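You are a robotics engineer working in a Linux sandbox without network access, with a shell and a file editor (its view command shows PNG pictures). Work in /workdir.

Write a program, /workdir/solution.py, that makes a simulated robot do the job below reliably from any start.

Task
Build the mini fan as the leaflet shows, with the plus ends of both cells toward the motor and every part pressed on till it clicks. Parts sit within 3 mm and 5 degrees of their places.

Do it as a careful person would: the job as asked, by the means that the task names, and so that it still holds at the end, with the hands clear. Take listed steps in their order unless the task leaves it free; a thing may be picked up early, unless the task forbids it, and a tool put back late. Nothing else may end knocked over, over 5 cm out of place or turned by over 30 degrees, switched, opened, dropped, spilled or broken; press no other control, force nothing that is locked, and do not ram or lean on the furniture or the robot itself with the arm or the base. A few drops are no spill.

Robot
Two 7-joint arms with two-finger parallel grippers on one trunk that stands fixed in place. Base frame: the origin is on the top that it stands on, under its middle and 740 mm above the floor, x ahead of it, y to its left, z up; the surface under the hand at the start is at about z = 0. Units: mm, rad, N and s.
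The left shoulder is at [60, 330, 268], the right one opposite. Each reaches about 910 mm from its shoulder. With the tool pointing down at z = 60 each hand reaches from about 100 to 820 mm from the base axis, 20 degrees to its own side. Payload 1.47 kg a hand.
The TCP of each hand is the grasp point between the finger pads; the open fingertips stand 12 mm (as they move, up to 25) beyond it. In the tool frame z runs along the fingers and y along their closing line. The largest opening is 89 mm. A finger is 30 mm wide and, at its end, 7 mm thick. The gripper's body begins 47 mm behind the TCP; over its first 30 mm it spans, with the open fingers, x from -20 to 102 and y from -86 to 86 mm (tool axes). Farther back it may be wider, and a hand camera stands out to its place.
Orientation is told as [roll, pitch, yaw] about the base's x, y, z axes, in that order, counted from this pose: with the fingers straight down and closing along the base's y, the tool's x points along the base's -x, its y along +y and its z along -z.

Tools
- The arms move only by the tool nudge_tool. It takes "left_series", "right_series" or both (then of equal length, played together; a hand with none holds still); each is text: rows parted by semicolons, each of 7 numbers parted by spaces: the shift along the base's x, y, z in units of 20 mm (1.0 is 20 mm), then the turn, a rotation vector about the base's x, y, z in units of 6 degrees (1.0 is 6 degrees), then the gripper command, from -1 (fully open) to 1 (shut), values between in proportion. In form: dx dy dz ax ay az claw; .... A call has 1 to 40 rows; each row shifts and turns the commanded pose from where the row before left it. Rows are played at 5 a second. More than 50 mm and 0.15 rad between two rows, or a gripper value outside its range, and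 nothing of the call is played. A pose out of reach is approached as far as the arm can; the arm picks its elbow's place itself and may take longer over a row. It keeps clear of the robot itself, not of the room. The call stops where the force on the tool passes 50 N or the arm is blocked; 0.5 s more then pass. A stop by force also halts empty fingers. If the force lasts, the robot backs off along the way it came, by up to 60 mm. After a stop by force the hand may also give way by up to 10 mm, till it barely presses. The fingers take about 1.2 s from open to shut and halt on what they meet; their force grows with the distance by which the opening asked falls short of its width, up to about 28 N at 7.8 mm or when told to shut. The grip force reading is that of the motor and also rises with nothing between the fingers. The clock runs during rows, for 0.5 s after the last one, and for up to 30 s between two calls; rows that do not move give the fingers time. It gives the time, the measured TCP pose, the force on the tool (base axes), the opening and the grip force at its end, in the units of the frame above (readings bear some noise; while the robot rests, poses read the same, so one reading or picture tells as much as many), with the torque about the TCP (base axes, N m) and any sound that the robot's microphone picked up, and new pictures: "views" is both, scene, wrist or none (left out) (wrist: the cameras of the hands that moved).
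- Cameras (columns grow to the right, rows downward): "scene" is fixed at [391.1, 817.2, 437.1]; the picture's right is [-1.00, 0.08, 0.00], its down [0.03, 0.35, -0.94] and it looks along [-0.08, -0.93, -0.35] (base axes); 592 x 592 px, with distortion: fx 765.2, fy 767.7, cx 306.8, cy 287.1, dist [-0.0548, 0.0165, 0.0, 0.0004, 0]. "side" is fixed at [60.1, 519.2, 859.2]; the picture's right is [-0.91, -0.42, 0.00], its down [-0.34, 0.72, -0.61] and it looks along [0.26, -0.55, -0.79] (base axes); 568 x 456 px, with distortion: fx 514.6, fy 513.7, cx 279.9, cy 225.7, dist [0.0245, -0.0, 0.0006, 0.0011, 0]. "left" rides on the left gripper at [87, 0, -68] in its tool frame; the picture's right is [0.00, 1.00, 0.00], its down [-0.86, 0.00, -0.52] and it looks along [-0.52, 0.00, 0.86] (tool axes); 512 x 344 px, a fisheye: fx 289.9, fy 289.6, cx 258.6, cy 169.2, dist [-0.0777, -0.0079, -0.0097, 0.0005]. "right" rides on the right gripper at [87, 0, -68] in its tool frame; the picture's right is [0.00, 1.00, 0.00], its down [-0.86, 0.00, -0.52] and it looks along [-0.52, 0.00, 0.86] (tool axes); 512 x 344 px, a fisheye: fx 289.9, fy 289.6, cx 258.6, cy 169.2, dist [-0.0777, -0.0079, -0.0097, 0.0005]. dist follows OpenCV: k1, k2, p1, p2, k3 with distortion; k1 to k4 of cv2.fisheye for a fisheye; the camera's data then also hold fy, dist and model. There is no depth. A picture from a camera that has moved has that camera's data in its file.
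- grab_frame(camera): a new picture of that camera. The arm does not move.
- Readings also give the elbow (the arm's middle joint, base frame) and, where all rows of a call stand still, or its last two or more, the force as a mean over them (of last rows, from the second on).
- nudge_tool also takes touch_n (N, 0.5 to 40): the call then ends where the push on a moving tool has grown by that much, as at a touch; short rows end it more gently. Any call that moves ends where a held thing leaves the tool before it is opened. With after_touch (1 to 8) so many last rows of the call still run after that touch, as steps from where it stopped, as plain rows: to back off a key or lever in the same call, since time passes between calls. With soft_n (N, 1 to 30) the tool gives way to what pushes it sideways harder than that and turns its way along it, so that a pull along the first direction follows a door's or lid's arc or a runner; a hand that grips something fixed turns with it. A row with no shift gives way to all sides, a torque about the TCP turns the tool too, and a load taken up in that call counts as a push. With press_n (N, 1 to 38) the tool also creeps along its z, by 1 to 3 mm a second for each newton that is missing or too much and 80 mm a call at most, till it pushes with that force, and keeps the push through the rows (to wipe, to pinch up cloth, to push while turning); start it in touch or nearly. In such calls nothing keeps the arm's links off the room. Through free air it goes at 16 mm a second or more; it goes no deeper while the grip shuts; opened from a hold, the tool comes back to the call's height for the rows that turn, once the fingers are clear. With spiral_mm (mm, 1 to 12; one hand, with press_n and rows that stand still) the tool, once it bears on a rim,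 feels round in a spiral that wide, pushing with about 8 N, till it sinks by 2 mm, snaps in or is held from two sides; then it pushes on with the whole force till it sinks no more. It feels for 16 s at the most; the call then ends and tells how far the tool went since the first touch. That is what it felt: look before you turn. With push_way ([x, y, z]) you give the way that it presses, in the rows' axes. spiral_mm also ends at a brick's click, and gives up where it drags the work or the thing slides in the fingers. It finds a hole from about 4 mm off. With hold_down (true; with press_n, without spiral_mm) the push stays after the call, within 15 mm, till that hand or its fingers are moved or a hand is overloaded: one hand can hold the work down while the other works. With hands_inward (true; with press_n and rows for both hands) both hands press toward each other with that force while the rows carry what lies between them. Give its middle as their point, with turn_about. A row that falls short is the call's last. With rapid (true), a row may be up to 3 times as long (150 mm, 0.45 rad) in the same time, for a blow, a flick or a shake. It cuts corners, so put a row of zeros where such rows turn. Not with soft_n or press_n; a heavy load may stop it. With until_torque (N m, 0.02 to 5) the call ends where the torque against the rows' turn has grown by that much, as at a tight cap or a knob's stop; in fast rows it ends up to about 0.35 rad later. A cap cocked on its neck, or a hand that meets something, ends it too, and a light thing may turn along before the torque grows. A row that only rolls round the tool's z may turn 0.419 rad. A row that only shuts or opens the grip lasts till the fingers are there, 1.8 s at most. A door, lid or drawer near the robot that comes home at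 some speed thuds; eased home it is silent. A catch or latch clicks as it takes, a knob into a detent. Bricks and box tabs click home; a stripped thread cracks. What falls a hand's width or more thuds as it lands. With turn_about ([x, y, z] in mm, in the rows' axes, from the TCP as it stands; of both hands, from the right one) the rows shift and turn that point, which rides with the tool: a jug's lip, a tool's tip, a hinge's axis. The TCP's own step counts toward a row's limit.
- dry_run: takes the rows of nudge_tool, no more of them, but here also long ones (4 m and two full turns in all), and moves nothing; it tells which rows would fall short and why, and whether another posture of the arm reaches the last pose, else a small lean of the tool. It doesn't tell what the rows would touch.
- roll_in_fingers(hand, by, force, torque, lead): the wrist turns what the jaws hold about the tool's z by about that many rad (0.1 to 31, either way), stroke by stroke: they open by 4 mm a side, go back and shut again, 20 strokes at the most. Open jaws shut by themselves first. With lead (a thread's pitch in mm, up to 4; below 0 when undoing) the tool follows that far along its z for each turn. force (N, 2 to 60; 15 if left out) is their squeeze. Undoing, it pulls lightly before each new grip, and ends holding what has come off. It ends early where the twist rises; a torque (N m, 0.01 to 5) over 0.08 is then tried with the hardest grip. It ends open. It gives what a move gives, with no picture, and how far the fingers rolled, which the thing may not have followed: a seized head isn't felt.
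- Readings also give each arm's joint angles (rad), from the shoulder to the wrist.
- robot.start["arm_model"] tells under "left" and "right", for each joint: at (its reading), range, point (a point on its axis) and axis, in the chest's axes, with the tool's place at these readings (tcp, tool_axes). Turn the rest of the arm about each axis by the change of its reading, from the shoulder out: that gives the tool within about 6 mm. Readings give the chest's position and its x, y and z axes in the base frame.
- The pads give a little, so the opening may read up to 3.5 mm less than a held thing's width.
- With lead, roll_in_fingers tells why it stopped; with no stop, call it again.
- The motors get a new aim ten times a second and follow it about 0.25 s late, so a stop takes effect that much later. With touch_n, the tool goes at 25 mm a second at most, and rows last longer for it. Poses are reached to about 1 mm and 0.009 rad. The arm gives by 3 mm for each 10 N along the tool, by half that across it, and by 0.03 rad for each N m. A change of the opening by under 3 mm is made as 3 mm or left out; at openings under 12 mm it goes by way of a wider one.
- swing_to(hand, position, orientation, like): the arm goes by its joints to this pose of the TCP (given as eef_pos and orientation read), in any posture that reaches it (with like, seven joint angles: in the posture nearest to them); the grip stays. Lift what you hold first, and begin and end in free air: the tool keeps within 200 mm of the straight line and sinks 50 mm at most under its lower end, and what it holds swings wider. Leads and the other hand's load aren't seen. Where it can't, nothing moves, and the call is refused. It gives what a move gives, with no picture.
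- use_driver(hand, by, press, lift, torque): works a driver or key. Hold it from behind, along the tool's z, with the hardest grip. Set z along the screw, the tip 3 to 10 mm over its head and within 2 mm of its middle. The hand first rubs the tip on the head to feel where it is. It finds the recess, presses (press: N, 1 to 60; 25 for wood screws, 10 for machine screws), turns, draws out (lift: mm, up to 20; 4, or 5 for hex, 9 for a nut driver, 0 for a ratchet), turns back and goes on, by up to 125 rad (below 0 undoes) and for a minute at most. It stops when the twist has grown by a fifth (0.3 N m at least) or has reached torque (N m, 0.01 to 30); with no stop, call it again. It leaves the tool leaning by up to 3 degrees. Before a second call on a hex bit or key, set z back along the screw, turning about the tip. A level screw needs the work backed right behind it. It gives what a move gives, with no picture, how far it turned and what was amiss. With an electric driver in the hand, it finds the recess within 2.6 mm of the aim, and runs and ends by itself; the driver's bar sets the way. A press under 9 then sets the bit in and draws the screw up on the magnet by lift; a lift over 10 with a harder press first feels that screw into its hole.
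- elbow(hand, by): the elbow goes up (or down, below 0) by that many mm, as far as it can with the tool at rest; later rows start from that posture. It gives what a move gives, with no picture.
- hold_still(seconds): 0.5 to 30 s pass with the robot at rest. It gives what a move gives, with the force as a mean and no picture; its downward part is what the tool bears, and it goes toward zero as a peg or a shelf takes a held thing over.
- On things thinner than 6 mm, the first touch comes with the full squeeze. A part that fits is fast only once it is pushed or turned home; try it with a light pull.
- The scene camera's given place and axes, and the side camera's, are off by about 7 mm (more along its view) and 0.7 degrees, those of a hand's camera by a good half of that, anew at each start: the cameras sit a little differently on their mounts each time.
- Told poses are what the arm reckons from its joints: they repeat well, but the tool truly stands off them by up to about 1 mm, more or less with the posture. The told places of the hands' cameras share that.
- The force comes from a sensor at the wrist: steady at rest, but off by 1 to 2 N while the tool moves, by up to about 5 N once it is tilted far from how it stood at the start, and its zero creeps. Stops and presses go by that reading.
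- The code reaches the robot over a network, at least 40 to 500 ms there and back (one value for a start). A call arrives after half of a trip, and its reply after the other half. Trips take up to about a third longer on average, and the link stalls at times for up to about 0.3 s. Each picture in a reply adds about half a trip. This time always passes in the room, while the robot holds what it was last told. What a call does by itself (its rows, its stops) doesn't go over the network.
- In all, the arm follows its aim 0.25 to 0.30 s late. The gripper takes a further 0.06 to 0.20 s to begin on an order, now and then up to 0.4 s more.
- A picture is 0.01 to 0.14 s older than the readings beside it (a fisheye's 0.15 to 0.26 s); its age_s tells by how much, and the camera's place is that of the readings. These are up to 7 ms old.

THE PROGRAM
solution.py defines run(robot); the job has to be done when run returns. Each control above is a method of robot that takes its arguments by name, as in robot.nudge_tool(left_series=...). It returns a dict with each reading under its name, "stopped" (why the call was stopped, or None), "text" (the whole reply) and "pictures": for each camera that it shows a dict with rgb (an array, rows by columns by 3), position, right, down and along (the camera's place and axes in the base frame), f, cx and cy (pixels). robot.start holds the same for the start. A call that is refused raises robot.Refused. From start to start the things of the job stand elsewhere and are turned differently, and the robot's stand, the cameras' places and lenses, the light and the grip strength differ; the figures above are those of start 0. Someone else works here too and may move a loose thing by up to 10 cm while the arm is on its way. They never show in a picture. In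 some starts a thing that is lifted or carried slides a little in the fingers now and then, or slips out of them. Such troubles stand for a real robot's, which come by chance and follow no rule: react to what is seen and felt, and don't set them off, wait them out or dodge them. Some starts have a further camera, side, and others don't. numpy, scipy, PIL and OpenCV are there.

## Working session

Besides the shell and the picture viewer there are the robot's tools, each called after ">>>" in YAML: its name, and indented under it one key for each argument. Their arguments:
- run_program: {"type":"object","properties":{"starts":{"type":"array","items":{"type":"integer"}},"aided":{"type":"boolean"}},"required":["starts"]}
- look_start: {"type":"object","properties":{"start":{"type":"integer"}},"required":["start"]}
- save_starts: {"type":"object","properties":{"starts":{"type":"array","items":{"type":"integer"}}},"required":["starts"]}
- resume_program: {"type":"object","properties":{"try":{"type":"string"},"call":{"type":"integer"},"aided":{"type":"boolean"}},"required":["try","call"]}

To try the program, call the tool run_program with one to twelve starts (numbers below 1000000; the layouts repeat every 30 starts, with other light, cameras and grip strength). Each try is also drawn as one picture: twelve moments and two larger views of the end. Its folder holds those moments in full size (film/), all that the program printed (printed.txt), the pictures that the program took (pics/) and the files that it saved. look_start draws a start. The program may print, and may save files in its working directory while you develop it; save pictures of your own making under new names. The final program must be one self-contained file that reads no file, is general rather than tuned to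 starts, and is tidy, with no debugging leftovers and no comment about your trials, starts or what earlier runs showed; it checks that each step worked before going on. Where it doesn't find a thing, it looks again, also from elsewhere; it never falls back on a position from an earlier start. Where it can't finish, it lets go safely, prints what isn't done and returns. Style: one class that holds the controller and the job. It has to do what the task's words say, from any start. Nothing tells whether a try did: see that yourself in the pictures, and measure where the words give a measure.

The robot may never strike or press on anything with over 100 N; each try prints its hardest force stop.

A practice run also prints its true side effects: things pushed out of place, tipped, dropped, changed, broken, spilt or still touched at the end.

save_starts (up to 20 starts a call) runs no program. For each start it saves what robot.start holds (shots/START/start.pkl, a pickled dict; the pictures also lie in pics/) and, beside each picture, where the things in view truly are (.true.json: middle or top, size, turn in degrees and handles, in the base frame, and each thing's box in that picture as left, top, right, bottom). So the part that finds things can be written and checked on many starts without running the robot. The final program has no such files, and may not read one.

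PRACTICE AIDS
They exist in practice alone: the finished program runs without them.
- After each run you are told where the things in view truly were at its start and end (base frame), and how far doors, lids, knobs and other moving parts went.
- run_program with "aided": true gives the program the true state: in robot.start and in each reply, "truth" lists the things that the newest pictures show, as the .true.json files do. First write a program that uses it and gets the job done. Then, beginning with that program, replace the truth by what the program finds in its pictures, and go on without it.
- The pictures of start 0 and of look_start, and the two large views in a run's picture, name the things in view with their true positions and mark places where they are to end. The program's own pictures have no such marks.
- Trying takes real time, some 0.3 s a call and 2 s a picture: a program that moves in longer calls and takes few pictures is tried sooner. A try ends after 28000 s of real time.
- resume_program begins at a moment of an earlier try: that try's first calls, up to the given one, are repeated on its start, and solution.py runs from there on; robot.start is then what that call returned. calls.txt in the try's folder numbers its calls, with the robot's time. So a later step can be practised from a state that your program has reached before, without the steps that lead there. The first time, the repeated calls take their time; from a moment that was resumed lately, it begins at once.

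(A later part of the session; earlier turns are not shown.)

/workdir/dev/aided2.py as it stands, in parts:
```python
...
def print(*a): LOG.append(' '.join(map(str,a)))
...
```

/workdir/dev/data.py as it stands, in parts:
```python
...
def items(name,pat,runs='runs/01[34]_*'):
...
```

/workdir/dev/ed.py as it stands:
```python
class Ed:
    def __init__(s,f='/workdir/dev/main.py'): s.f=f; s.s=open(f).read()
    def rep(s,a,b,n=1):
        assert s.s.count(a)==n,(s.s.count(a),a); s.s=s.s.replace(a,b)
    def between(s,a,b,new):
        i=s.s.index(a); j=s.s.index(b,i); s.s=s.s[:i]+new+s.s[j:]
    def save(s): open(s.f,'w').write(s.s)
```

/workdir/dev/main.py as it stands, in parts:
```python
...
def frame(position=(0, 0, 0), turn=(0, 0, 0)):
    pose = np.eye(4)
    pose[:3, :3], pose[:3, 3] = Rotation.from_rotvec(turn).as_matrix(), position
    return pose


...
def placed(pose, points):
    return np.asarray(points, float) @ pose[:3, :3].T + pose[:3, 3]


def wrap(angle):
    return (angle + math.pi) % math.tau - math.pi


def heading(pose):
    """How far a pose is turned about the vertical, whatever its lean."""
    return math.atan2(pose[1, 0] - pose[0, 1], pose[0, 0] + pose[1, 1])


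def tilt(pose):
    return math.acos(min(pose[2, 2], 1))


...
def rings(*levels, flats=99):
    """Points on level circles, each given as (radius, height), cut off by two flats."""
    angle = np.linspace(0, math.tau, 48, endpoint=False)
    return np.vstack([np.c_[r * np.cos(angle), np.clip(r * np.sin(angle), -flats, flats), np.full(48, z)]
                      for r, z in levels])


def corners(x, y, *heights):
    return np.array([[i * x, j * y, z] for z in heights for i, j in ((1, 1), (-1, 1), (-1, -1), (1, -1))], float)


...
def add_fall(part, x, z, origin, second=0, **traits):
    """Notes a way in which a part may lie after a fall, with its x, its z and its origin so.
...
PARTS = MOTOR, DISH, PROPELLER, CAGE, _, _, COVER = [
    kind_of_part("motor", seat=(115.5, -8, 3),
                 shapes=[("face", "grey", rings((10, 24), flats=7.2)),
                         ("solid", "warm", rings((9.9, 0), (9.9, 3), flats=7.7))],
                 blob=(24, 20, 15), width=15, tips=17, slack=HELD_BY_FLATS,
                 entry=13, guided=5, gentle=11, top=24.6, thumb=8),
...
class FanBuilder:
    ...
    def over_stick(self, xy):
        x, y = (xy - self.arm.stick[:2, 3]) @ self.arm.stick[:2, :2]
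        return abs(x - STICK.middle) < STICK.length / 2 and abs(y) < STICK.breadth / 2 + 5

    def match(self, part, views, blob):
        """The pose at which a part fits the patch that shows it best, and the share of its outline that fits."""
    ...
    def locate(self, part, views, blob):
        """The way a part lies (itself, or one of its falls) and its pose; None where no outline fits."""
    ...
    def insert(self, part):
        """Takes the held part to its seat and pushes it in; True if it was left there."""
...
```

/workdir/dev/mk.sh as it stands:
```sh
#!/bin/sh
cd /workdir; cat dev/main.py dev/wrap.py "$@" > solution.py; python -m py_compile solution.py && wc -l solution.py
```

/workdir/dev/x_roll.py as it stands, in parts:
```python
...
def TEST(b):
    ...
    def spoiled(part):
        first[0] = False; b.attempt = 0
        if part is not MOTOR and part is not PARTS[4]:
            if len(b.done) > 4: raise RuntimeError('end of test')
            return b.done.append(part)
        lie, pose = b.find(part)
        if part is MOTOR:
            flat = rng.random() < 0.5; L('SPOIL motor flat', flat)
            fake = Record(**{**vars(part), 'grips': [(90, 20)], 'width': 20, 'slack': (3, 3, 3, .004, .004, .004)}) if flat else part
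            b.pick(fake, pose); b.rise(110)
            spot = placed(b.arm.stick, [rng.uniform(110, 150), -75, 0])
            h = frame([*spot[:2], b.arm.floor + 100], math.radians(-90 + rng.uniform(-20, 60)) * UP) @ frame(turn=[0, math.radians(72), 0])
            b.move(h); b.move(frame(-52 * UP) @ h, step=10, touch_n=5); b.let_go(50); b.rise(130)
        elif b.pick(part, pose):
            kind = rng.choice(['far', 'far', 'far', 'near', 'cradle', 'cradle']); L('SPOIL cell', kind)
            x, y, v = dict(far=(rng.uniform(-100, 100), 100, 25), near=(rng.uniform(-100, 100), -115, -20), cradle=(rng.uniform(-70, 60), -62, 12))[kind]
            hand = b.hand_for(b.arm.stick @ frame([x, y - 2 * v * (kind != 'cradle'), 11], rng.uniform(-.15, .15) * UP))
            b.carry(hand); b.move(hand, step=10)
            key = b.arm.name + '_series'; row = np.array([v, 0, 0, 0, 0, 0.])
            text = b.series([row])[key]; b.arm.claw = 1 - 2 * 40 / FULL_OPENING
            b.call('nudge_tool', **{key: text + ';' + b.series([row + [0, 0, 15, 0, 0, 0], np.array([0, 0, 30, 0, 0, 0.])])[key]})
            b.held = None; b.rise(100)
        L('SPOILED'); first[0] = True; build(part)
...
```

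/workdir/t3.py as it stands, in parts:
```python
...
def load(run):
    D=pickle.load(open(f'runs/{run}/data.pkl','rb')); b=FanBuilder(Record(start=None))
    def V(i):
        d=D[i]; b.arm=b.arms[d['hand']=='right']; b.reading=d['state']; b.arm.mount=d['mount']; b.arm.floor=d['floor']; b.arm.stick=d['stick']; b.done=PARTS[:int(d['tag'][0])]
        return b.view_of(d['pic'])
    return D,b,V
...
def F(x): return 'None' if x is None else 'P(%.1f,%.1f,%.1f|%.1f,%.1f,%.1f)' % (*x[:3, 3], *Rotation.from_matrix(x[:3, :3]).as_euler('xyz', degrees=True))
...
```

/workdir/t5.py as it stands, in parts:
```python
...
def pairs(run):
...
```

View /workdir/m1.png

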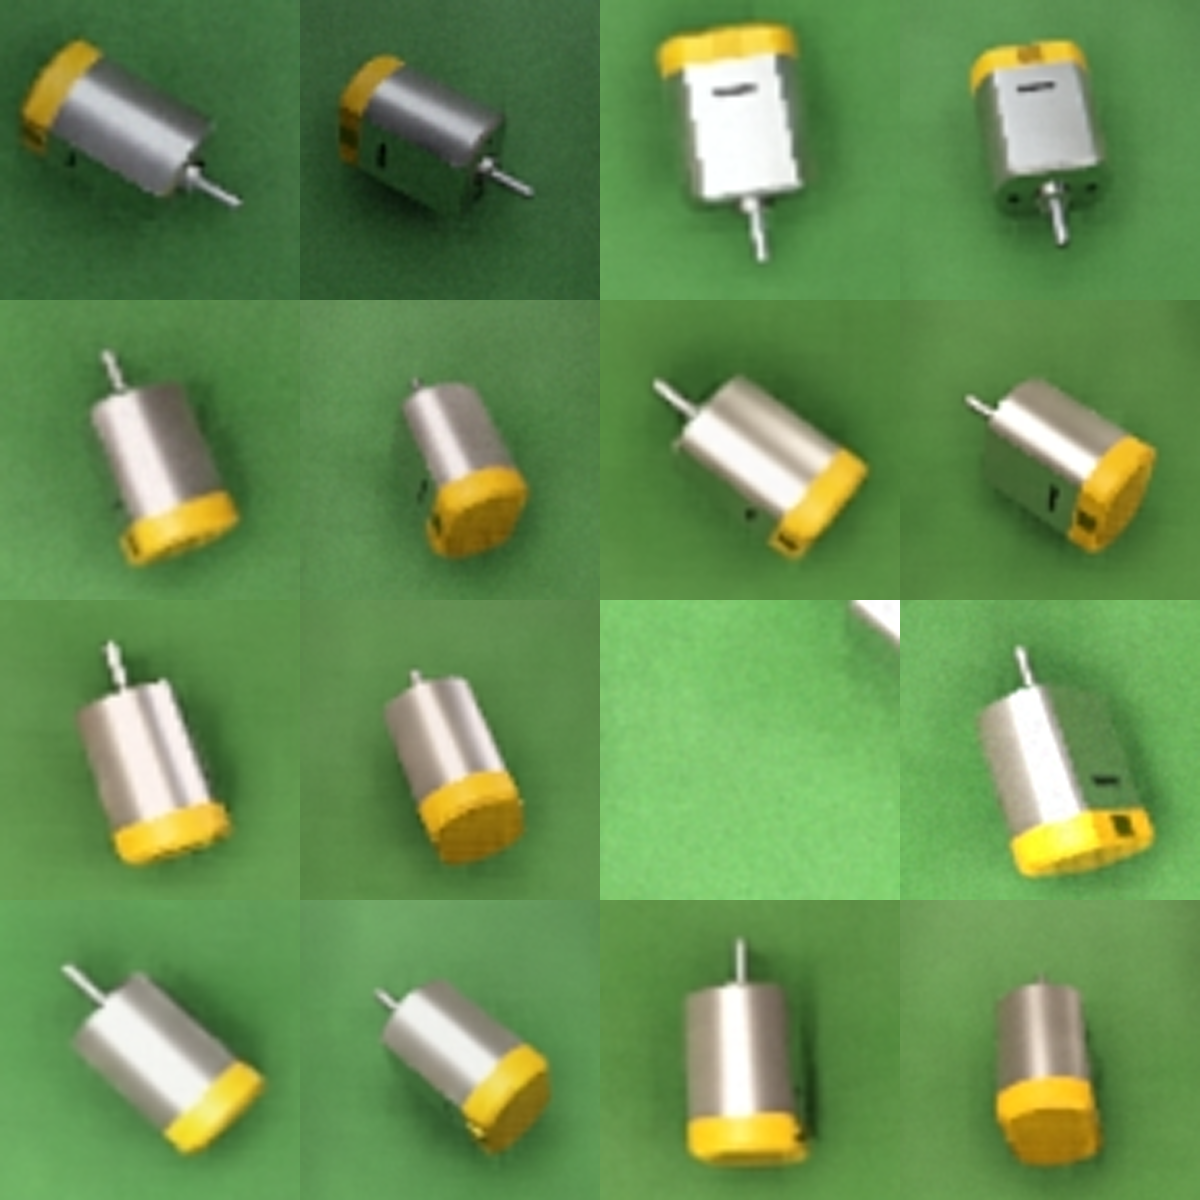

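```bash
cd /workdir; cat > /tmp/m2.py <<'E'
import sys; sys.path.insert(0,'.')
from t5 import *
import pickle,os
S=[]
for run in sorted(glob.glob('runs/025_*'))+['runs/024_start18']:
    n=0
    for i,b,p,vs,bl,t in pairs(run[5:]):
        if p is MOTOR and t is not None:
            n+=1
            if n>7: break
            import copy
            a=copy.copy(b.arm); vs2=[Record(**{**vars(v),'arm':a}) for v in vs]
            S.append((run[9:],i,a,b.board.copy(),vs2,bl,t))
pickle.dump(S,open('/tmp/motors.pkl','wb')); print(len(S))
E
python /tmp/m2.py | tail -3
cat > /tmp/m3.py <<'E'
import sys; sys.path.insert(0,'.')
from t5 import *
S=pickle.load(open('/tmp/motors.pkl','rb')); b=FanBuilder(Record(start=None))
cap=rings((10,4),(10,9),flats=7.7)[:,::-1]
def guise(shapes,rest,free=0): return Record(**{**vars(MOTOR.falls[0]),'shapes':shapes,'rests':[rest],'free':free})
roll=lambda a,p: placed(frame(turn=[a,0,0]),p)
strip=corners(9.5,7.2,6.8)+[18.5,0,0]
G=dict(old=MOTOR.falls[0],
  rnd=guise([("face","grey",strip),("solid","warm",cap)],10),
  rp=guise([("face","grey",roll(.5,strip)),("solid","warm",roll(.5,cap))],10),
  rm=guise([("face","grey",roll(-.5,strip)),("solid","warm",roll(-.5,cap))],10),
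  flat=guise([("face","grey",corners(9.5,8,6)+[18.5,0,0]),("solid","warm",roll(math.pi/2,cap))],7.7))
for run,i,a,board,vs,bl,t in S:
    b.arm=a; b.board=board; out=[]
    if t['tilt']<45 and i>16: continue
    for n,g in G.items():
        pose,sh=b.match(g,vs,bl); c=placed(pose,[21,0,0])[:2]-t['centre'][:2]; c=c@pose[:2,:2]
        out.append('%s %.2f/%2.0f (%4.1f,%4.1f,%4.0f)'%(n,sh,math.degrees(tilt(pose)),*c,math.degrees(wrap(heading(pose)-math.radians(t['yaw']))*2)/2))
    print(run,i,t['tilt'],int(t['foot_top_z'][1]-t['foot_top_z'][0]),' '.join(out))
E
python /tmp/m3.py
```

```text
45
start15 15 0 34 old 0.49/ 9 ( 3.9, 2.4,  -0) rnd 0.49/ 4 ( 3.7, 0.2,   0) rp 0.35/ 7 ( 3.4, 3.2,  -7) rm 0.34/ 6 ( 3.3,-2.9,   6) flat 0.35/ 1 ( 3.0, 0.5, -13)
start15 20 90 22 old 0.82/11 (-0.2, 2.0, -89) rnd 0.63/ 0 ( 0.4,-1.4, -94) rp 0.52/ 0 ( 0.2, 2.3, -84) rm 0.40/ 0 ( 0.9,-4.5, -99) flat 0.45/ 1 (-0.3,-2.3, -92)
start19 15 0 34 old 0.48/ 8 ( 3.6, 3.0,  -2) rnd 0.45/ 3 ( 3.4, 0.8,  -1) rp 0.31/ 7 ( 3.7, 2.9,  24) rm 0.34/35 ( 5.5,-2.7, 109) flat 0.36/ 0 ( 3.1, 0.9,  10)
start19 20 90 15 old 0.64/ 0 ( 1.0,-1.6, -88) rnd 0.69/ 8 (-0.6,-1.0, -86) rp 0.45/ 0 ( 1.1, 2.1, -89) rm 0.46/ 0 ( 1.6,-3.4, -97) flat 0.66/ 0 ( 0.4,-0.1, -87)
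start19 24 90 15 old 0.79/ 8 (-2.2,-1.9, -86) rnd 0.67/ 8 (-0.9,-1.1, -87) rp 0.46/ 0 ( 0.9, 2.0, -89) rm 0.44/ 0 ( 1.3,-3.6, -96) flat 0.64/ 0 ( 0.4,-0.4, -88)
start20 15 0 34 old 0.47/ 8 ( 4.0, 2.3,  -0) rnd 0.45/ 5 ( 3.5, 0.3,  -1) rp 0.32/ 6 ( 3.2, 3.5,  -5) rm 0.30/ 7 ( 3.3,-2.8,   7) flat 0.37/ 0 ( 3.1,-0.1,  11)
start20 20 90 22 old 0.89/15 (-0.2, 3.5, -89) rnd 0.74/ 0 ( 0.1, 0.1, -91) rp 0.62/ 0 (-0.1, 1.7, -87) rm 0.54/ 5 ( 0.5,-4.3, -87) flat 0.58/ 0 ( 0.1,-0.3, -89)
start22 15 0 34 old 0.45/ 9 ( 3.1, 2.2,  -2) rnd 0.45/ 4 ( 2.9,-0.4,  -2) rp 0.33/36 ( 5.5, 1.2,-112) rm 0.30/34 ( 3.8,-4.3, 108) flat 0.35/ 0 ( 2.0,-0.3,  12)
start22 20 90 22 old 0.80/ 0 ( 0.3, 1.1,  92) rnd 0.79/ 0 ( 0.3, 1.2,  91) rp 0.47/ 0 (-0.2, 3.7,  91) rm 0.58/ 0 ( 0.4,-1.4,  89) flat 0.62/ 0 ( 0.6, 0.8,  87)
start23 15 0 34 old 0.47/10 ( 3.2, 2.8,  -1) rnd 0.47/ 3 ( 3.3, 0.3,  -0) rp 0.33/ 6 ( 2.8, 3.1,  -7) rm 0.32/ 7 ( 2.7,-2.7,   5) flat 0.35/ 0 ( 2.4, 0.0,  11)
start23 20 90 22 old 0.69/ 0 ( 0.1, 0.8,  92) rnd 0.68/ 0 ( 0.0, 0.8,  91) rp 0.39/ 2 (-0.9, 3.8,  90) rm 0.58/ 0 ( 0.1,-1.9,  87) flat 0.50/ 1 (-0.4,-0.5,  93)
start25 15 0 34 old 0.46/ 9 ( 3.6, 2.7,  -2) rnd 0.44/ 5 ( 3.3, 0.4,   0) rp 0.33/ 7 ( 3.2, 2.4,   5) rm 0.35/ 6 ( 2.9,-2.9,   2) flat 0.37/ 1 ( 2.7, 0.5, -15)
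start25 20 90 22 old 0.89/14 ( 0.6, 3.6, -87) rnd 0.74/ 0 ( 0.9, 0.4, -90) rp 0.61/ 0 ( 0.7, 2.5, -84) rm 0.42/ 0 ( 1.4,-3.2, -96) flat 0.63/ 1 ( 0.6, 1.9, -88)
start26 15 0 34 old 0.38/ 0 ( 5.9,-0.1,  -1) rnd 0.38/ 0 ( 5.9,-0.1,  -2) rp 0.20/ 0 ( 4.4, 3.0, -11) rm 0.37/ 7 ( 2.4,-2.2,   4) flat 0.37/ 1 ( 3.1, 0.1,   8)
start27 15 0 34 old 0.48/ 6 ( 4.2, 0.8,  -3) rnd 0.38/ 0 ( 7.3,-0.2,  -3) rp 0.31/ 7 ( 3.6, 2.7,  -6) rm 0.32/ 6 ( 3.5,-2.8, -12) flat 0.35/ 1 ( 3.3,-0.4, -14)
start27 20 90 22 old 0.75/ 0 ( 0.4, 0.8,  94) rnd 0.75/ 0 ( 0.2, 0.8,  92) rp 0.52/ 0 ( 0.0, 2.0,  91) rm 0.66/ 0 ( 0.5,-2.0,  88) flat 0.62/ 0 ( 0.6, 0.3,  89)
start28 15 0 34 old 0.46/ 9 ( 4.0,-2.3,   1) rnd 0.45/ 5 ( 3.5,-0.5,  -0) rp 0.31/ 8 ( 3.2, 2.2,  24) rm 0.33/ 7 ( 3.4,-2.6,   1) flat 0.36/ 1 ( 3.1,-0.5,  11)
start28 20 90 22 old 0.86/13 (-1.1, 2.5, -89) rnd 0.65/ 0 (-0.6,-0.7, -90) rp 0.62/ 0 (-0.7, 0.9, -87) rm 0.48/ 0 (-0.5,-4.4, -91) flat 0.51/ 0 (-0.5,-0.5, -89)
start29 15 0 34 old 0.48/ 9 ( 2.8, 1.5,  -1) rnd 0.45/ 4 ( 2.5,-0.8,  -1) rp 0.32/ 6 ( 2.3, 2.3,  -7) rm 0.33/35 ( 4.4,-1.7, 110) flat 0.38/ 0 ( 2.2,-0.6, -13)
start29 20 90 25 old 0.43/ 0 (21.3,-61.5, 119) rnd 0.42/ 0 (23.1,-61.0, 118) rp 0.39/ 1 (16.9,-58.2, 123) rm 0.32/ 0 (21.1,-65.1, 119) flat 0.36/ 3 (23.3,-61.8, 118)
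start29 22 90 25 old 0.53/ 0 (-0.3, 3.0,  92) rnd 0.61/ 0 (-0.2, 3.2,  93) rp 0.57/ 1 (-1.2, 6.9,  93) rm 0.81/ 0 (-0.3, 0.6,  91) flat 0.64/ 2 (-0.8, 5.5,  92)
start29 26 90 25 old 0.71/32 (-1.0,-4.3,  90) rnd 0.40/ 0 ( 0.1, 3.9,  99) rp 0.37/ 3 (-1.1, 7.0,  91) rm 0.70/ 0 (-0.5, 0.6,  92) flat 0.52/ 0 (-0.2,-0.2,  92)
start3 15 0 34 old 0.46/ 9 ( 3.4, 3.4,  -2) rnd 0.45/ 4 ( 3.2, 1.0,  -1) rp 0.21/ 0 ( 4.2, 2.9,   0) rm 0.34/ 6 ( 3.0,-2.2,   3) flat 0.34/ 0 ( 2.9, 0.9,   9)
start3 22 90 22 old 0.60/31 (-0.8,-4.4,  88) rnd 0.43/ 0 (-0.5, 3.8, 107) rp 0.44/ 0 (-0.4,-0.4,  89) rm 0.56/ 0 (-0.4,-0.2,  89) flat 0.39/ 0 (-0.9, 5.9, 108)
start3 27 90 22 old 0.50/ 0 (-1.2,-3.0, -97) rnd 0.42/ 0 (-1.0,-3.2, -92) rp 0.59/ 0 (-0.9, 0.3, -93) rm 0.53/ 0 (-1.1,-0.0, -94) flat 0.40/ 0 (-2.0,-0.7, -88)
start3 32 90 22 old 0.47/ 0 (-1.3,-3.1, -90) rnd 0.46/ 0 (-0.8,-3.1, -90) rp 0.60/ 0 (-0.9, 0.5, -91) rm 0.50/ 0 (-1.0,-0.1, -95) flat 0.42/ 0 (-2.0,-0.6, -88)
start3 35 90 22 old 0.36/30 (-10.1,-73.4,  35) rnd 0.36/27 (-6.8,-73.5,  36) rp 0.26/ 0 (-73.5,11.4, 123) rm 0.23/ 0 (78.7,-10.2, -59) flat 0.33/29 (-2.6,-73.3,  33)
start3 38 90 22 old 0.66/14 (-2.2, 1.9, -90) rnd 0.44/ 0 (-1.1,-3.0, -90) rp 0.59/ 0 (-1.0, 0.7, -91) rm 0.52/ 0 (-1.2, 0.1, -93) flat 0.45/ 0 (-2.0,-0.7, -86)
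start3 43 90 22 old 0.56/28 (-0.2,-3.8, -89) rnd 0.35/ 0 ( 0.2, 3.6, -72) rp 0.54/ 0 ( 0.1,-0.3, -92) rm 0.43/ 0 (-0.0, 0.3, -87) flat 0.27/ 0 (-1.3,-5.0, -89)
start4 15 0 34 old 0.50/ 3 ( 2.8, 0.9,  -3) rnd 0.50/ 2 ( 2.6, 0.3,   2) rp 0.29/ 0 ( 6.4,-0.6,   5) rm 0.33/ 7 ( 3.0,-2.8,   6) flat 0.40/ 1 ( 3.2, 0.0,   4)
start4 20 90 15 old 0.74/12 (-1.2,-2.8, -89) rnd 0.48/ 0 ( 1.8,-0.3, -90) rp 0.50/ 0 ( 1.7, 2.5, -90) rm 0.54/ 0 ( 2.0,-3.2, -99) flat 0.60/ 0 ( 1.0, 0.6, -86)
start18 15 0 34 old 0.45/10 ( 3.0,-1.8,   0) rnd 0.44/ 4 ( 2.9, 0.5,  -3) rp 0.32/ 7 ( 2.7, 3.9,  -6) rm 0.23/ 0 ( 3.8,-1.5,   1) flat 0.35/ 0 ( 2.4, 0.7, -12)
```

```bash
cd /workdir; cat > /tmp/e.py <<'E'
import sys; sys.path.insert(0,'dev')
from ed import Ed
e=Ed()
e.between('add_fall(MOTOR, (0, 1, 0)','for round_part in','''for can_roll, cap_roll, rest in (-0.5, -0.5, 10), (0, 0, 10), (0.5, 0.5, 10), (0, math.pi / 2, 7.7):
    can = placed(frame([18.5, 0, 0], [can_roll, 0, 0]), corners(9.5, 7.2, 6.8))
    cap = placed(frame(turn=[cap_roll, 0, 0]), rings((10, 4), (10, 9), flats=7.7)[:, ::-1])
    add_fall(MOTOR, (0, 1, 0), (1, 0, 0), (4, 0, 0), shapes=[("face", "grey", can), ("solid", "warm", cap)],
             rests=[rest], free=0, width=18, grips=[(0, 18)], tips=-5)
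''')
e.rep("if share < (0.35 if self.over_stick(blob.xy) else 0.5):","if share < (0.35 if lie is part and self.over_stick(blob.xy) else 0.5):")
e.save()
E
python /tmp/e.py; cat > /tmp/m4.py <<'E'
import sys; sys.path.insert(0,'.')
from t5 import *
S=pickle.load(open('/tmp/motors.pkl','rb')); b=FanBuilder(Record(start=None)); b.attempt=1
for run,i,a,board,vs,bl,t in S:
    b.arm=a; b.board=board; t0=time.time()
    r=b.locate(MOTOR,vs,bl)
    if r is None: print(run,i,t['tilt'],None); continue
    k=[x is r[0] for x in [MOTOR]+MOTOR.falls].index(True); pose=r[1]
    c=placed(pose,[21*(k>0),0,0])[:2]-t['centre'][:2]; c=c@pose[:2,:2]
    print(run,i,t['tilt'],k,c.round(1),F(pose),'%.1fs'%(time.time()-t0))
E
python /tmp/m4.py
```

```text
start15 15 0 0 [-0.2  0.3] P(230.3,-94.8,25.1|0.0,0.0,-90.1) 0.7s
start15 20 90 2 [ 0.4 -1.4] P(223.5,24.3,35.1|0.0,0.0,-72.7) 0.2s
start15 25 0 0 [ 0.6 -1.6] P(390.6,-0.6,25.3|-0.0,0.0,-0.1) 0.8s
start19 15 0 0 [0.2 1. ] P(281.0,-145.2,25.0|0.0,-0.0,-90.4) 0.8s
start19 20 90 4 [ 0.8 -1. ] P(276.2,-36.0,32.7|0.0,0.0,114.2) 0.8s
start19 24 90 4 [ 0.6 -1.2] P(276.4,-36.2,32.7|0.0,0.0,114.0) 0.8s
start19 29 0 0 [ 0.3 -0.8] P(421.2,-9.4,25.0|-0.0,-0.0,-87.9) 0.8s
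start20 15 0 0 [-0.1  0.3] P(280.3,-144.9,25.3|-0.0,-0.0,-89.6) 0.7s
start20 20 90 2 [0.1 0.1] P(260.1,-43.4,35.3|0.0,0.0,-40.3) 0.8s
start20 25 0 0 [-0.4 -0.9] P(419.5,-6.8,25.3|-0.0,0.0,-1.6) 0.8s
start22 15 0 0 [-0.5 -0.3] P(279.7,-144.5,24.7|0.0,0.0,-91.0) 0.7s
start22 20 90 2 [0.3 1.2] P(280.4,-8.0,34.7|-0.0,0.0,-71.2) 0.7s
start22 25 0 0 [-1.5  1.1] P(421.5,-12.1,25.5|-0.0,-0.0,-177.5) 0.7s
start23 15 0 0 [-0.2  0.3] P(280.3,-144.8,24.6|0.0,-0.0,-90.4) 0.7s
start23 20 90 2 [0.  0.8] P(288.3,-34.0,34.6|-0.0,0.0,-85.9) 0.8s
start23 25 0 0 [-0.4  0.6] P(420.5,-12.6,25.1|-0.0,-0.0,-177.4) 0.8s
start25 15 0 0 [-0.2  0.5] P(280.5,-244.8,25.2|0.0,-0.0,-90.3) 0.7s
start25 20 90 2 [0.9 0.4] P(266.5,-127.4,35.2|0.0,0.0,-54.1) 0.8s
start25 25 0 0 [-0.8  1.1] P(423.2,-54.9,24.7|-0.0,-0.0,-1.0) 0.7s
start26 15 0 0 [-1.2  0.6] P(230.6,-143.8,25.5|-0.0,0.0,-90.5) 0.7s
start26 20 0 0 [-1.7  0.1] P(234.2,-32.3,25.5|0.0,0.0,-91.0) 0.7s
start27 15 0 0 [-0.1 -0.5] P(279.5,-144.9,24.7|-0.0,-0.0,-92.2) 0.7s
start27 20 90 2 [0.2 0.8] P(263.4,-34.2,34.7|-0.0,0.0,-43.3) 0.7s
start27 25 0 0 [1.4 0.8] P(421.4,-11.2,25.2|-0.0,0.0,0.1) 0.7s
start28 15 0 0 [-0.2 -0.2] P(279.8,-94.8,25.2|0.0,-0.0,-89.4) 0.7s
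start28 20 90 2 [-0.6 -0.7] P(268.4,15.8,35.2|0.0,0.0,-62.3) 0.7s
start28 25 0 0 [0.6 1.8] P(415.7,3.8,24.3|-0.0,-0.0,-2.3) 0.7s
start29 15 0 0 [-0.9 -0.6] P(279.4,-144.1,24.7|0.0,-0.0,-89.8) 0.7s
start29 20 90 None
start29 22 90 1 [-0.3  0.6] P(294.9,21.1,34.7|-0.0,0.0,-69.0) 0.7s
start29 26 90 1 [-0.5  0.6] P(294.5,21.2,34.7|-0.0,0.0,-68.0) 0.7s
start29 31 0 0 [-1.5 -0.1] P(420.5,-11.8,25.2|0.0,-0.0,-176.1) 0.7s
start3 15 0 0 [-0.5  1.2] P(281.2,-44.5,25.6|-0.0,-0.0,-91.0) 0.7s
start3 22 90 1 [-0.4 -0.2] P(262.0,80.6,35.0|-0.0,0.0,-33.2) 0.1s
start3 27 90 3 [-0.9  0.3] P(260.4,76.9,35.0|0.0,0.0,-35.6) 0.1s
start3 32 90 3 [-0.9  0.5] P(260.2,76.8,35.0|0.0,0.0,-34.4) 0.1s
start3 35 90 None
start3 38 90 3 [-1.   0.7] P(260.0,76.8,35.0|0.0,0.0,-33.5) 0.1s
start3 43 90 3 [ 0.1 -0.3] P(400.7,12.9,35.0|0.0,-0.0,-92.6) 0.2s
start4 15 0 0 [-0.8  0.4] P(230.4,-194.2,25.4|-0.0,-0.0,-90.6) 0.7s
start4 20 90 4 [ 1.  -0.2] P(231.9,-80.6,33.1|-0.0,0.0,100.7) 0.7s
start4 25 0 0 [ 1.6 -0.6] P(385.4,-3.6,25.5|-0.0,-0.0,-88.5) 0.7s
start18 15 0 0 [-1.   0.6] P(280.6,-144.1,25.7|-0.0,-0.0,-91.8) 0.7s
start18 22 0 0 [ 0.7 -0.6] P(294.4,47.1,25.7|0.0,-0.0,-21.6) 0.7s
start18 27 0 0 [1.1 0.1] P(311.8,22.3,25.7|-0.0,-0.0,-42.0) 0.7s
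```

```bash
cd /workdir; python - <<'E'
import sys; sys.path.insert(0,'dev')
from ed import Ed
e=Ed('/workdir/dev/x_roll.py')
e.rep("""        if part is not MOTOR and part is not PARTS[4]:
            if len(b.done) > 4: raise""","""        if part is PARTS[4]: return build(part)
        if part is not MOTOR and part is not PARTS[5]:
            if len(b.done) > 5: raise""")
e.save()
E
dev/mk.sh dev/x_roll.py
```

```text
1094 solution.py
```

>>> run_program:
  starts: [3,21,24,25,0,1,2,5,6,7,8,9]
  aided: true

```text
start 3: the program ran to its end; ended at 510 s after 374 calls; force stops 0; side effects: none; picture: runs/026_start3/film.png
truly, at the start (base frame, mm): fan motor middle [280.0, -45.0, 42.0], turned -90.0 degrees; guard dish middle [285.0, -120.0, 31.0], turned -90.0 degrees; fan propeller middle [370.0, -40.0, 41.0], turned -90.0 degrees; guard cage middle [385.0, -120.0, 36.0], turned -90.0 degrees; blue cell middle [265.0, 330.0, 32.0], turned -90.0 degrees; blue cell middle [315.0, 330.0, 32.0], turned -90.0 degrees; battery cover middle [420.0, 330.0, 35.0], turned -90.0 degrees; mini fan leaflet middle [626.0, 144.0, 133.0], turned -86.0 degrees; fan stick middle [357.0, 145.0, 38.0], turned -90.0 degrees; mini fan board middle [350.0, 125.0, 21.0], turned -90.0 degrees
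truly, at the end (base frame, mm): fan motor middle [352.0, 64.0, 45.0], turned 90.0 degrees; guard dish middle [285.0, -120.0, 31.0], turned -90.0 degrees; fan propeller middle [370.0, -40.0, 41.0], turned -90.0 degrees; guard cage middle [385.0, -120.0, 36.0], turned -90.0 degrees; blue cell middle [360.0, 152.0, 45.0], turned -90.0 degrees; blue cell middle [360.0, 208.0, 45.0], turned -90.0 degrees; battery cover middle [420.0, 330.0, 35.0], turned -90.0 degrees
Stopped: end of test. Not fitted: cover

start 21: the program ran to its end; ended at 634 s after 409 calls; force stops 0; side effects: none; picture: runs/026_start21/film.png
truly, at the start (base frame, mm): fan motor middle [280.0, -45.0, 42.0], turned -90.0 degrees; guard dish middle [285.0, -120.0, 31.0], turned -90.0 degrees; fan propeller middle [370.0, -40.0, 41.0], turned -90.0 degrees; guard cage middle [385.0, -120.0, 36.0], turned -90.0 degrees; blue cell middle [265.0, 330.0, 32.0], turned -90.0 degrees; blue cell middle [315.0, 330.0, 32.0], turned -90.0 degrees; battery cover middle [420.0, 330.0, 35.0], turned -90.0 degrees; mini fan leaflet middle [620.0, 167.0, 133.0], turned -93.0 degrees; fan stick middle [357.0, 145.0, 38.0], turned -90.0 degrees; mini fan board middle [350.0, 125.0, 21.0], turned -90.0 degrees
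truly, at the end (base frame, mm): fan motor middle [353.0, 64.0, 45.0], turned -90.0 degrees; guard dish middle [285.0, -120.0, 31.0], turned -90.0 degrees; fan propeller middle [370.0, -40.0, 41.0], turned -90.0 degrees; guard cage middle [385.0, -120.0, 36.0], turned -90.0 degrees; blue cell middle [360.0, 208.0, 45.0], turned -90.0 degrees; blue cell middle [360.0, 152.0, 45.0], turned -90.0 degrees; battery cover middle [420.0, 330.0, 35.0], turned -90.0 degrees
Stopped: end of test. Not fitted: cover

start 24: the program ran to its end; ended at 426 s after 321 calls; force stops 1, the hardest at 50 N; side effects: none; picture: runs/026_start24/film.png
truly, at the start (base frame, mm): fan motor middle [280.0, -45.0, 42.0], turned -90.0 degrees; guard dish middle [285.0, -120.0, 31.0], turned -90.0 degrees; fan propeller middle [370.0, -40.0, 41.0], turned -90.0 degrees; guard cage middle [385.0, -120.0, 36.0], turned -90.0 degrees; blue cell middle [265.0, 330.0, 32.0], turned -90.0 degrees; blue cell middle [315.0, 330.0, 32.0], turned -90.0 degrees; battery cover middle [420.0, 330.0, 35.0], turned -90.0 degrees; mini fan leaflet middle [620.0, 146.0, 133.0], turned -87.0 degrees; fan stick middle [357.0, 145.0, 38.0], turned -90.0 degrees; mini fan board middle [350.0, 125.0, 21.0], turned -90.0 degrees
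truly, at the end (base frame, mm): fan motor middle [352.0, 64.0, 45.0], turned -91.0 degrees; guard dish middle [285.0, -120.0, 31.0], turned -90.0 degrees; fan propeller middle [370.0, -40.0, 41.0], turned -90.0 degrees; guard cage middle [385.0, -120.0, 36.0], turned -90.0 degrees; blue cell middle [359.0, 152.0, 44.0], turned -90.0 degrees; blue cell middle [359.0, 208.0, 45.0], turned -89.0 degrees; battery cover middle [434.0, 332.0, 35.0], turned -89.0 degrees
Stopped: end of test. Not fitted: cover

start 25: the program ran to its end; ended at 611 s after 386 calls; force stops 0; side effects: none; picture: runs/026_start25/film.png
truly, at the start (base frame, mm): fan motor middle [280.0, -245.0, 42.0], turned -90.0 degrees; guard dish middle [285.0, -320.0, 31.0], turned -90.0 degrees; fan propeller middle [370.0, -240.0, 41.0], turned -90.0 degrees; guard cage middle [385.0, -320.0, 36.0], turned -90.0 degrees; blue cell middle [265.0, 130.0, 32.0], turned -90.0 degrees; blue cell middle [315.0, 130.0, 32.0], turned -90.0 degrees; battery cover middle [420.0, 130.0, 35.0], turned -90.0 degrees; fan stick middle [358.0, -55.0, 38.0], turned -90.0 degrees; mini fan board middle [350.0, -75.0, 21.0], turned -90.0 degrees; mini fan leaflet middle [617.0, -112.0, 133.0], turned -88.0 degrees
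truly, at the end (base frame, mm): fan motor middle [352.0, -136.0, 45.0], turned 90.0 degrees; guard dish middle [285.0, -320.0, 31.0], turned -90.0 degrees; fan propeller middle [370.0, -240.0, 41.0], turned -90.0 degrees; guard cage middle [385.0, -320.0, 36.0], turned -90.0 degrees; blue cell middle [359.0, -48.0, 45.0], turned -90.0 degrees; blue cell middle [359.0, 8.0, 44.0], turned -90.0 degrees; battery cover middle [420.0, 130.0, 35.0], turned -90.0 degrees
Stopped: end of test. Not fitted: cover

start 0: the program ran to its end; ended at 482 s after 363 calls; force stops 0; side effects: none; picture: runs/026_start0/film.png
truly, at the start (base frame, mm): fan motor middle [230.0, -145.0, 42.0], turned -90.0 degrees; guard dish middle [235.0, -220.0, 31.0], turned -90.0 degrees; fan propeller middle [320.0, -140.0, 41.0], turned -90.0 degrees; guard cage middle [335.0, -220.0, 36.0], turned -90.0 degrees; blue cell middle [215.0, 230.0, 32.0], turned -90.0 degrees; blue cell middle [265.0, 230.0, 32.0], turned -90.0 degrees; battery cover middle [370.0, 230.0, 35.0], turned -90.0 degrees; mini fan leaflet middle [580.0, -24.0, 133.0], turned -90.0 degrees; fan stick middle [307.0, 45.0, 38.0], turned -90.0 degrees; mini fan board middle [300.0, 25.0, 21.0], turned -90.0 degrees
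truly, at the end (base frame, mm): fan motor middle [302.0, -37.0, 45.0], turned 90.0 degrees; guard dish middle [235.0, -220.0, 31.0], turned -90.0 degrees; fan propeller middle [320.0, -140.0, 41.0], turned -90.0 degrees; guard cage middle [335.0, -220.0, 36.0], turned -90.0 degrees; blue cell middle [310.0, 107.0, 44.0], turned -90.0 degrees; blue cell middle [310.0, 51.0, 45.0], turned -91.0 degrees; battery cover middle [370.0, 230.0, 35.0], turned -90.0 degrees
Stopped: end of test. Not fitted: cover

start 1: the program ran to its end; ended at 402 s after 312 calls; force stops 0; side effects: none; picture: runs/026_start1/film.png
truly, at the start (base frame, mm): fan motor middle [280.0, -145.0, 42.0], turned -90.0 degrees; guard dish middle [285.0, -220.0, 31.0], turned -90.0 degrees; fan propeller middle [370.0, -140.0, 41.0], turned -90.0 degrees; guard cage middle [385.0, -220.0, 36.0], turned -90.0 degrees; blue cell middle [265.0, 230.0, 32.0], turned -90.0 degrees; blue cell middle [315.0, 230.0, 32.0], turned -90.0 degrees; battery cover middle [420.0, 230.0, 35.0], turned -90.0 degrees; fan stick middle [357.0, 45.0, 38.0], turned -90.0 degrees; mini fan board middle [350.0, 25.0, 21.0], turned -90.0 degrees; mini fan leaflet middle [629.0, -9.0, 133.0], turned -90.0 degrees
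truly, at the end (base frame, mm): fan motor middle [352.0, -36.0, 45.0], turned -91.0 degrees; guard dish middle [285.0, -220.0, 31.0], turned -90.0 degrees; fan propeller middle [370.0, -140.0, 41.0], turned -90.0 degrees; guard cage middle [385.0, -220.0, 36.0], turned -90.0 degrees; blue cell middle [360.0, 52.0, 44.0], turned -91.0 degrees; blue cell middle [360.0, 108.0, 44.0], turned -90.0 degrees; battery cover middle [423.0, 244.0, 35.0], turned -90.0 degrees
Stopped: end of test. Not fitted: cover

start 2: the program ran to its end; ended at 419 s after 316 calls; force stops 0; side effects: none; picture: runs/026_start2/film.png
truly, at the start (base frame, mm): fan motor middle [280.0, -145.0, 42.0], turned -90.0 degrees; guard dish middle [285.0, -220.0, 31.0], turned -90.0 degrees; fan propeller middle [370.0, -140.0, 41.0], turned -90.0 degrees; guard cage middle [385.0, -220.0, 36.0], turned -90.0 degrees; blue cell middle [265.0, 230.0, 32.0], turned -90.0 degrees; blue cell middle [315.0, 230.0, 32.0], turned -90.0 degrees; battery cover middle [420.0, 230.0, 35.0], turned -90.0 degrees; mini fan leaflet middle [623.0, 23.0, 133.0], turned -87.0 degrees; fan stick middle [357.0, 45.0, 38.0], turned -90.0 degrees; mini fan board middle [350.0, 25.0, 21.0], turned -90.0 degrees
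truly, at the end (base frame, mm): fan motor middle [352.0, -36.0, 45.0], turned -90.0 degrees; guard dish middle [285.0, -220.0, 31.0], turned -90.0 degrees; fan propeller middle [370.0, -140.0, 41.0], turned -90.0 degrees; guard cage middle [385.0, -220.0, 36.0], turned -90.0 degrees; blue cell middle [359.0, 52.0, 44.0], turned -90.0 degrees; blue cell middle [359.0, 108.0, 44.0], turned -90.0 degrees; battery cover middle [420.0, 230.0, 35.0], turned -90.0 degrees
Stopped: end of test. Not fitted: cover

start 5: the program ran to its end; ended at 434 s after 341 calls; force stops 0; side effects: none; picture: runs/026_start5/film.png
truly, at the start (base frame, mm): fan motor middle [280.0, -195.0, 42.0], turned -90.0 degrees; guard dish middle [285.0, -270.0, 31.0], turned -90.0 degrees; fan propeller middle [370.0, -190.0, 41.0], turned -90.0 degrees; guard cage middle [385.0, -270.0, 36.0], turned -90.0 degrees; blue cell middle [265.0, 180.0, 32.0], turned -90.0 degrees; blue cell middle [315.0, 180.0, 32.0], turned -90.0 degrees; battery cover middle [420.0, 180.0, 35.0], turned -90.0 degrees; fan stick middle [358.0, -5.0, 38.0], turned -90.0 degrees; mini fan board middle [350.0, -25.0, 21.0], turned -90.0 degrees; mini fan leaflet middle [626.0, -18.0, 133.0], turned -90.0 degrees
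truly, at the end (base frame, mm): fan motor middle [353.0, -86.0, 45.0], turned 89.0 degrees; guard dish middle [285.0, -270.0, 31.0], turned -90.0 degrees; fan propeller middle [370.0, -190.0, 41.0], turned -90.0 degrees; guard cage middle [385.0, -270.0, 36.0], turned -90.0 degrees; blue cell middle [361.0, 2.0, 44.0], turned -90.0 degrees; blue cell middle [361.0, 58.0, 45.0], turned -90.0 degrees; battery cover middle [420.0, 180.0, 35.0], turned -90.0 degrees
Stopped: end of test. Not fitted: cover

start 6: the program ran to its end; ended at 705 s after 366 calls; force stops 0; side effects: none; picture: runs/026_start6/film.png
truly, at the start (base frame, mm): fan motor middle [280.0, -145.0, 42.0], turned -90.0 degrees; guard dish middle [285.0, -220.0, 31.0], turned -90.0 degrees; fan propeller middle [370.0, -140.0, 41.0], turned -90.0 degrees; guard cage middle [385.0, -220.0, 36.0], turned -90.0 degrees; blue cell middle [265.0, 230.0, 32.0], turned -90.0 degrees; blue cell middle [315.0, 230.0, 32.0], turned -90.0 degrees; battery cover middle [420.0, 230.0, 35.0], turned -90.0 degrees; fan stick middle [357.0, 45.0, 38.0], turned -90.0 degrees; mini fan board middle [350.0, 25.0, 21.0], turned -90.0 degrees; mini fan leaflet middle [615.0, 11.0, 133.0], turned -92.0 degrees
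truly, at the end (base frame, mm): fan motor middle [312.0, -19.0, 33.0], turned -143.0 degrees; guard dish middle [285.0, -220.0, 31.0], turned -90.0 degrees; fan propeller middle [370.0, -140.0, 41.0], turned -90.0 degrees; guard cage middle [385.0, -220.0, 36.0], turned -90.0 degrees; blue cell middle [265.0, 230.0, 32.0], turned -90.0 degrees; blue cell middle [315.0, 230.0, 32.0], turned -90.0 degrees; battery cover middle [420.0, 230.0, 35.0], turned -90.0 degrees
Stopped: the motor did not click home. Not fitted: motor, dish, propeller, cage, first cell, second cell, cover

start 7: the program ran to its end; ended at 624 s after 409 calls; force stops 0; side effects: none; picture: runs/026_start7/film.png
truly, at the start (base frame, mm): fan motor middle [280.0, -145.0, 42.0], turned -90.0 degrees; guard dish middle [285.0, -220.0, 31.0], turned -90.0 degrees; fan propeller middle [370.0, -140.0, 41.0], turned -90.0 degrees; guard cage middle [385.0, -220.0, 36.0], turned -90.0 degrees; blue cell middle [265.0, 230.0, 32.0], turned -90.0 degrees; blue cell middle [315.0, 230.0, 32.0], turned -90.0 degrees; battery cover middle [420.0, 230.0, 35.0], turned -90.0 degrees; fan stick middle [357.0, 45.0, 38.0], turned -90.0 degrees; mini fan board middle [350.0, 25.0, 21.0], turned -90.0 degrees; mini fan leaflet middle [630.0, 54.0, 133.0], turned -88.0 degrees
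truly, at the end (base frame, mm): fan motor middle [353.0, -36.0, 45.0], turned -90.0 degrees; guard dish middle [285.0, -220.0, 31.0], turned -90.0 degrees; fan propeller middle [370.0, -140.0, 41.0], turned -90.0 degrees; guard cage middle [385.0, -220.0, 36.0], turned -90.0 degrees; blue cell middle [361.0, 52.0, 45.0], turned -90.0 degrees; blue cell middle [361.0, 108.0, 44.0], turned -90.0 degrees; battery cover middle [420.0, 230.0, 35.0], turned -90.0 degrees
Stopped: end of test. Not fitted: cover

start 8: the program ran to its end; ended at 500 s after 380 calls; force stops 1, the hardest at 50 N; side effects: none; picture: runs/026_start8/film.png
truly, at the start (base frame, mm): fan motor middle [230.0, -95.0, 42.0], turned -90.0 degrees; guard dish middle [235.0, -170.0, 31.0], turned -90.0 degrees; fan propeller middle [320.0, -90.0, 41.0], turned -90.0 degrees; guard cage middle [335.0, -170.0, 36.0], turned -90.0 degrees; blue cell middle [215.0, 280.0, 32.0], turned -90.0 degrees; blue cell middle [265.0, 280.0, 32.0], turned -90.0 degrees; battery cover middle [370.0, 280.0, 35.0], turned -90.0 degrees; mini fan leaflet middle [581.0, 119.0, 133.0], turned -90.0 degrees; fan stick middle [307.0, 95.0, 38.0], turned -90.0 degrees; mini fan board middle [300.0, 75.0, 21.0], turned -90.0 degrees
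truly, at the end (base frame, mm): fan motor middle [302.0, 13.0, 45.0], turned 91.0 degrees; guard dish middle [235.0, -170.0, 31.0], turned -90.0 degrees; fan propeller middle [320.0, -90.0, 41.0], turned -90.0 degrees; guard cage middle [335.0, -170.0, 36.0], turned -90.0 degrees; blue cell middle [310.0, 101.0, 44.0], turned -90.0 degrees; blue cell middle [310.0, 157.0, 44.0], turned -90.0 degrees; battery cover middle [393.0, 280.0, 35.0], turned -92.0 degrees
Stopped: end of test. Not fitted: cover

start 9: the program ran to its end; ended at 507 s after 341 calls; force stops 0; side effects: none; picture: runs/026_start9/film.png
truly, at the start (base frame, mm): fan motor middle [280.0, -145.0, 42.0], turned -90.0 degrees; guard dish middle [285.0, -220.0, 31.0], turned -90.0 degrees; fan propeller middle [370.0, -140.0, 41.0], turned -90.0 degrees; guard cage middle [385.0, -220.0, 36.0], turned -90.0 degrees; blue cell middle [265.0, 230.0, 32.0], turned -90.0 degrees; blue cell middle [315.0, 230.0, 32.0], turned -90.0 degrees; battery cover middle [420.0, 230.0, 35.0], turned -90.0 degrees; fan stick middle [357.0, 45.0, 38.0], turned -90.0 degrees; mini fan board middle [350.0, 25.0, 21.0], turned -90.0 degrees; mini fan leaflet middle [628.0, 94.0, 133.0], turned -91.0 degrees
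truly, at the end (base frame, mm): fan motor middle [352.0, -36.0, 45.0], turned -90.0 degrees; guard dish middle [285.0, -220.0, 31.0], turned -90.0 degrees; fan propeller middle [370.0, -140.0, 41.0], turned -90.0 degrees; guard cage middle [385.0, -220.0, 36.0], turned -90.0 degrees; blue cell middle [360.0, 52.0, 45.0], turned -90.0 degrees; blue cell middle [359.0, 108.0, 45.0], turned -90.0 degrees; battery cover middle [420.0, 230.0, 35.0], turned -90.0 degrees
Stopped: end of test. Not fitted: cover
```

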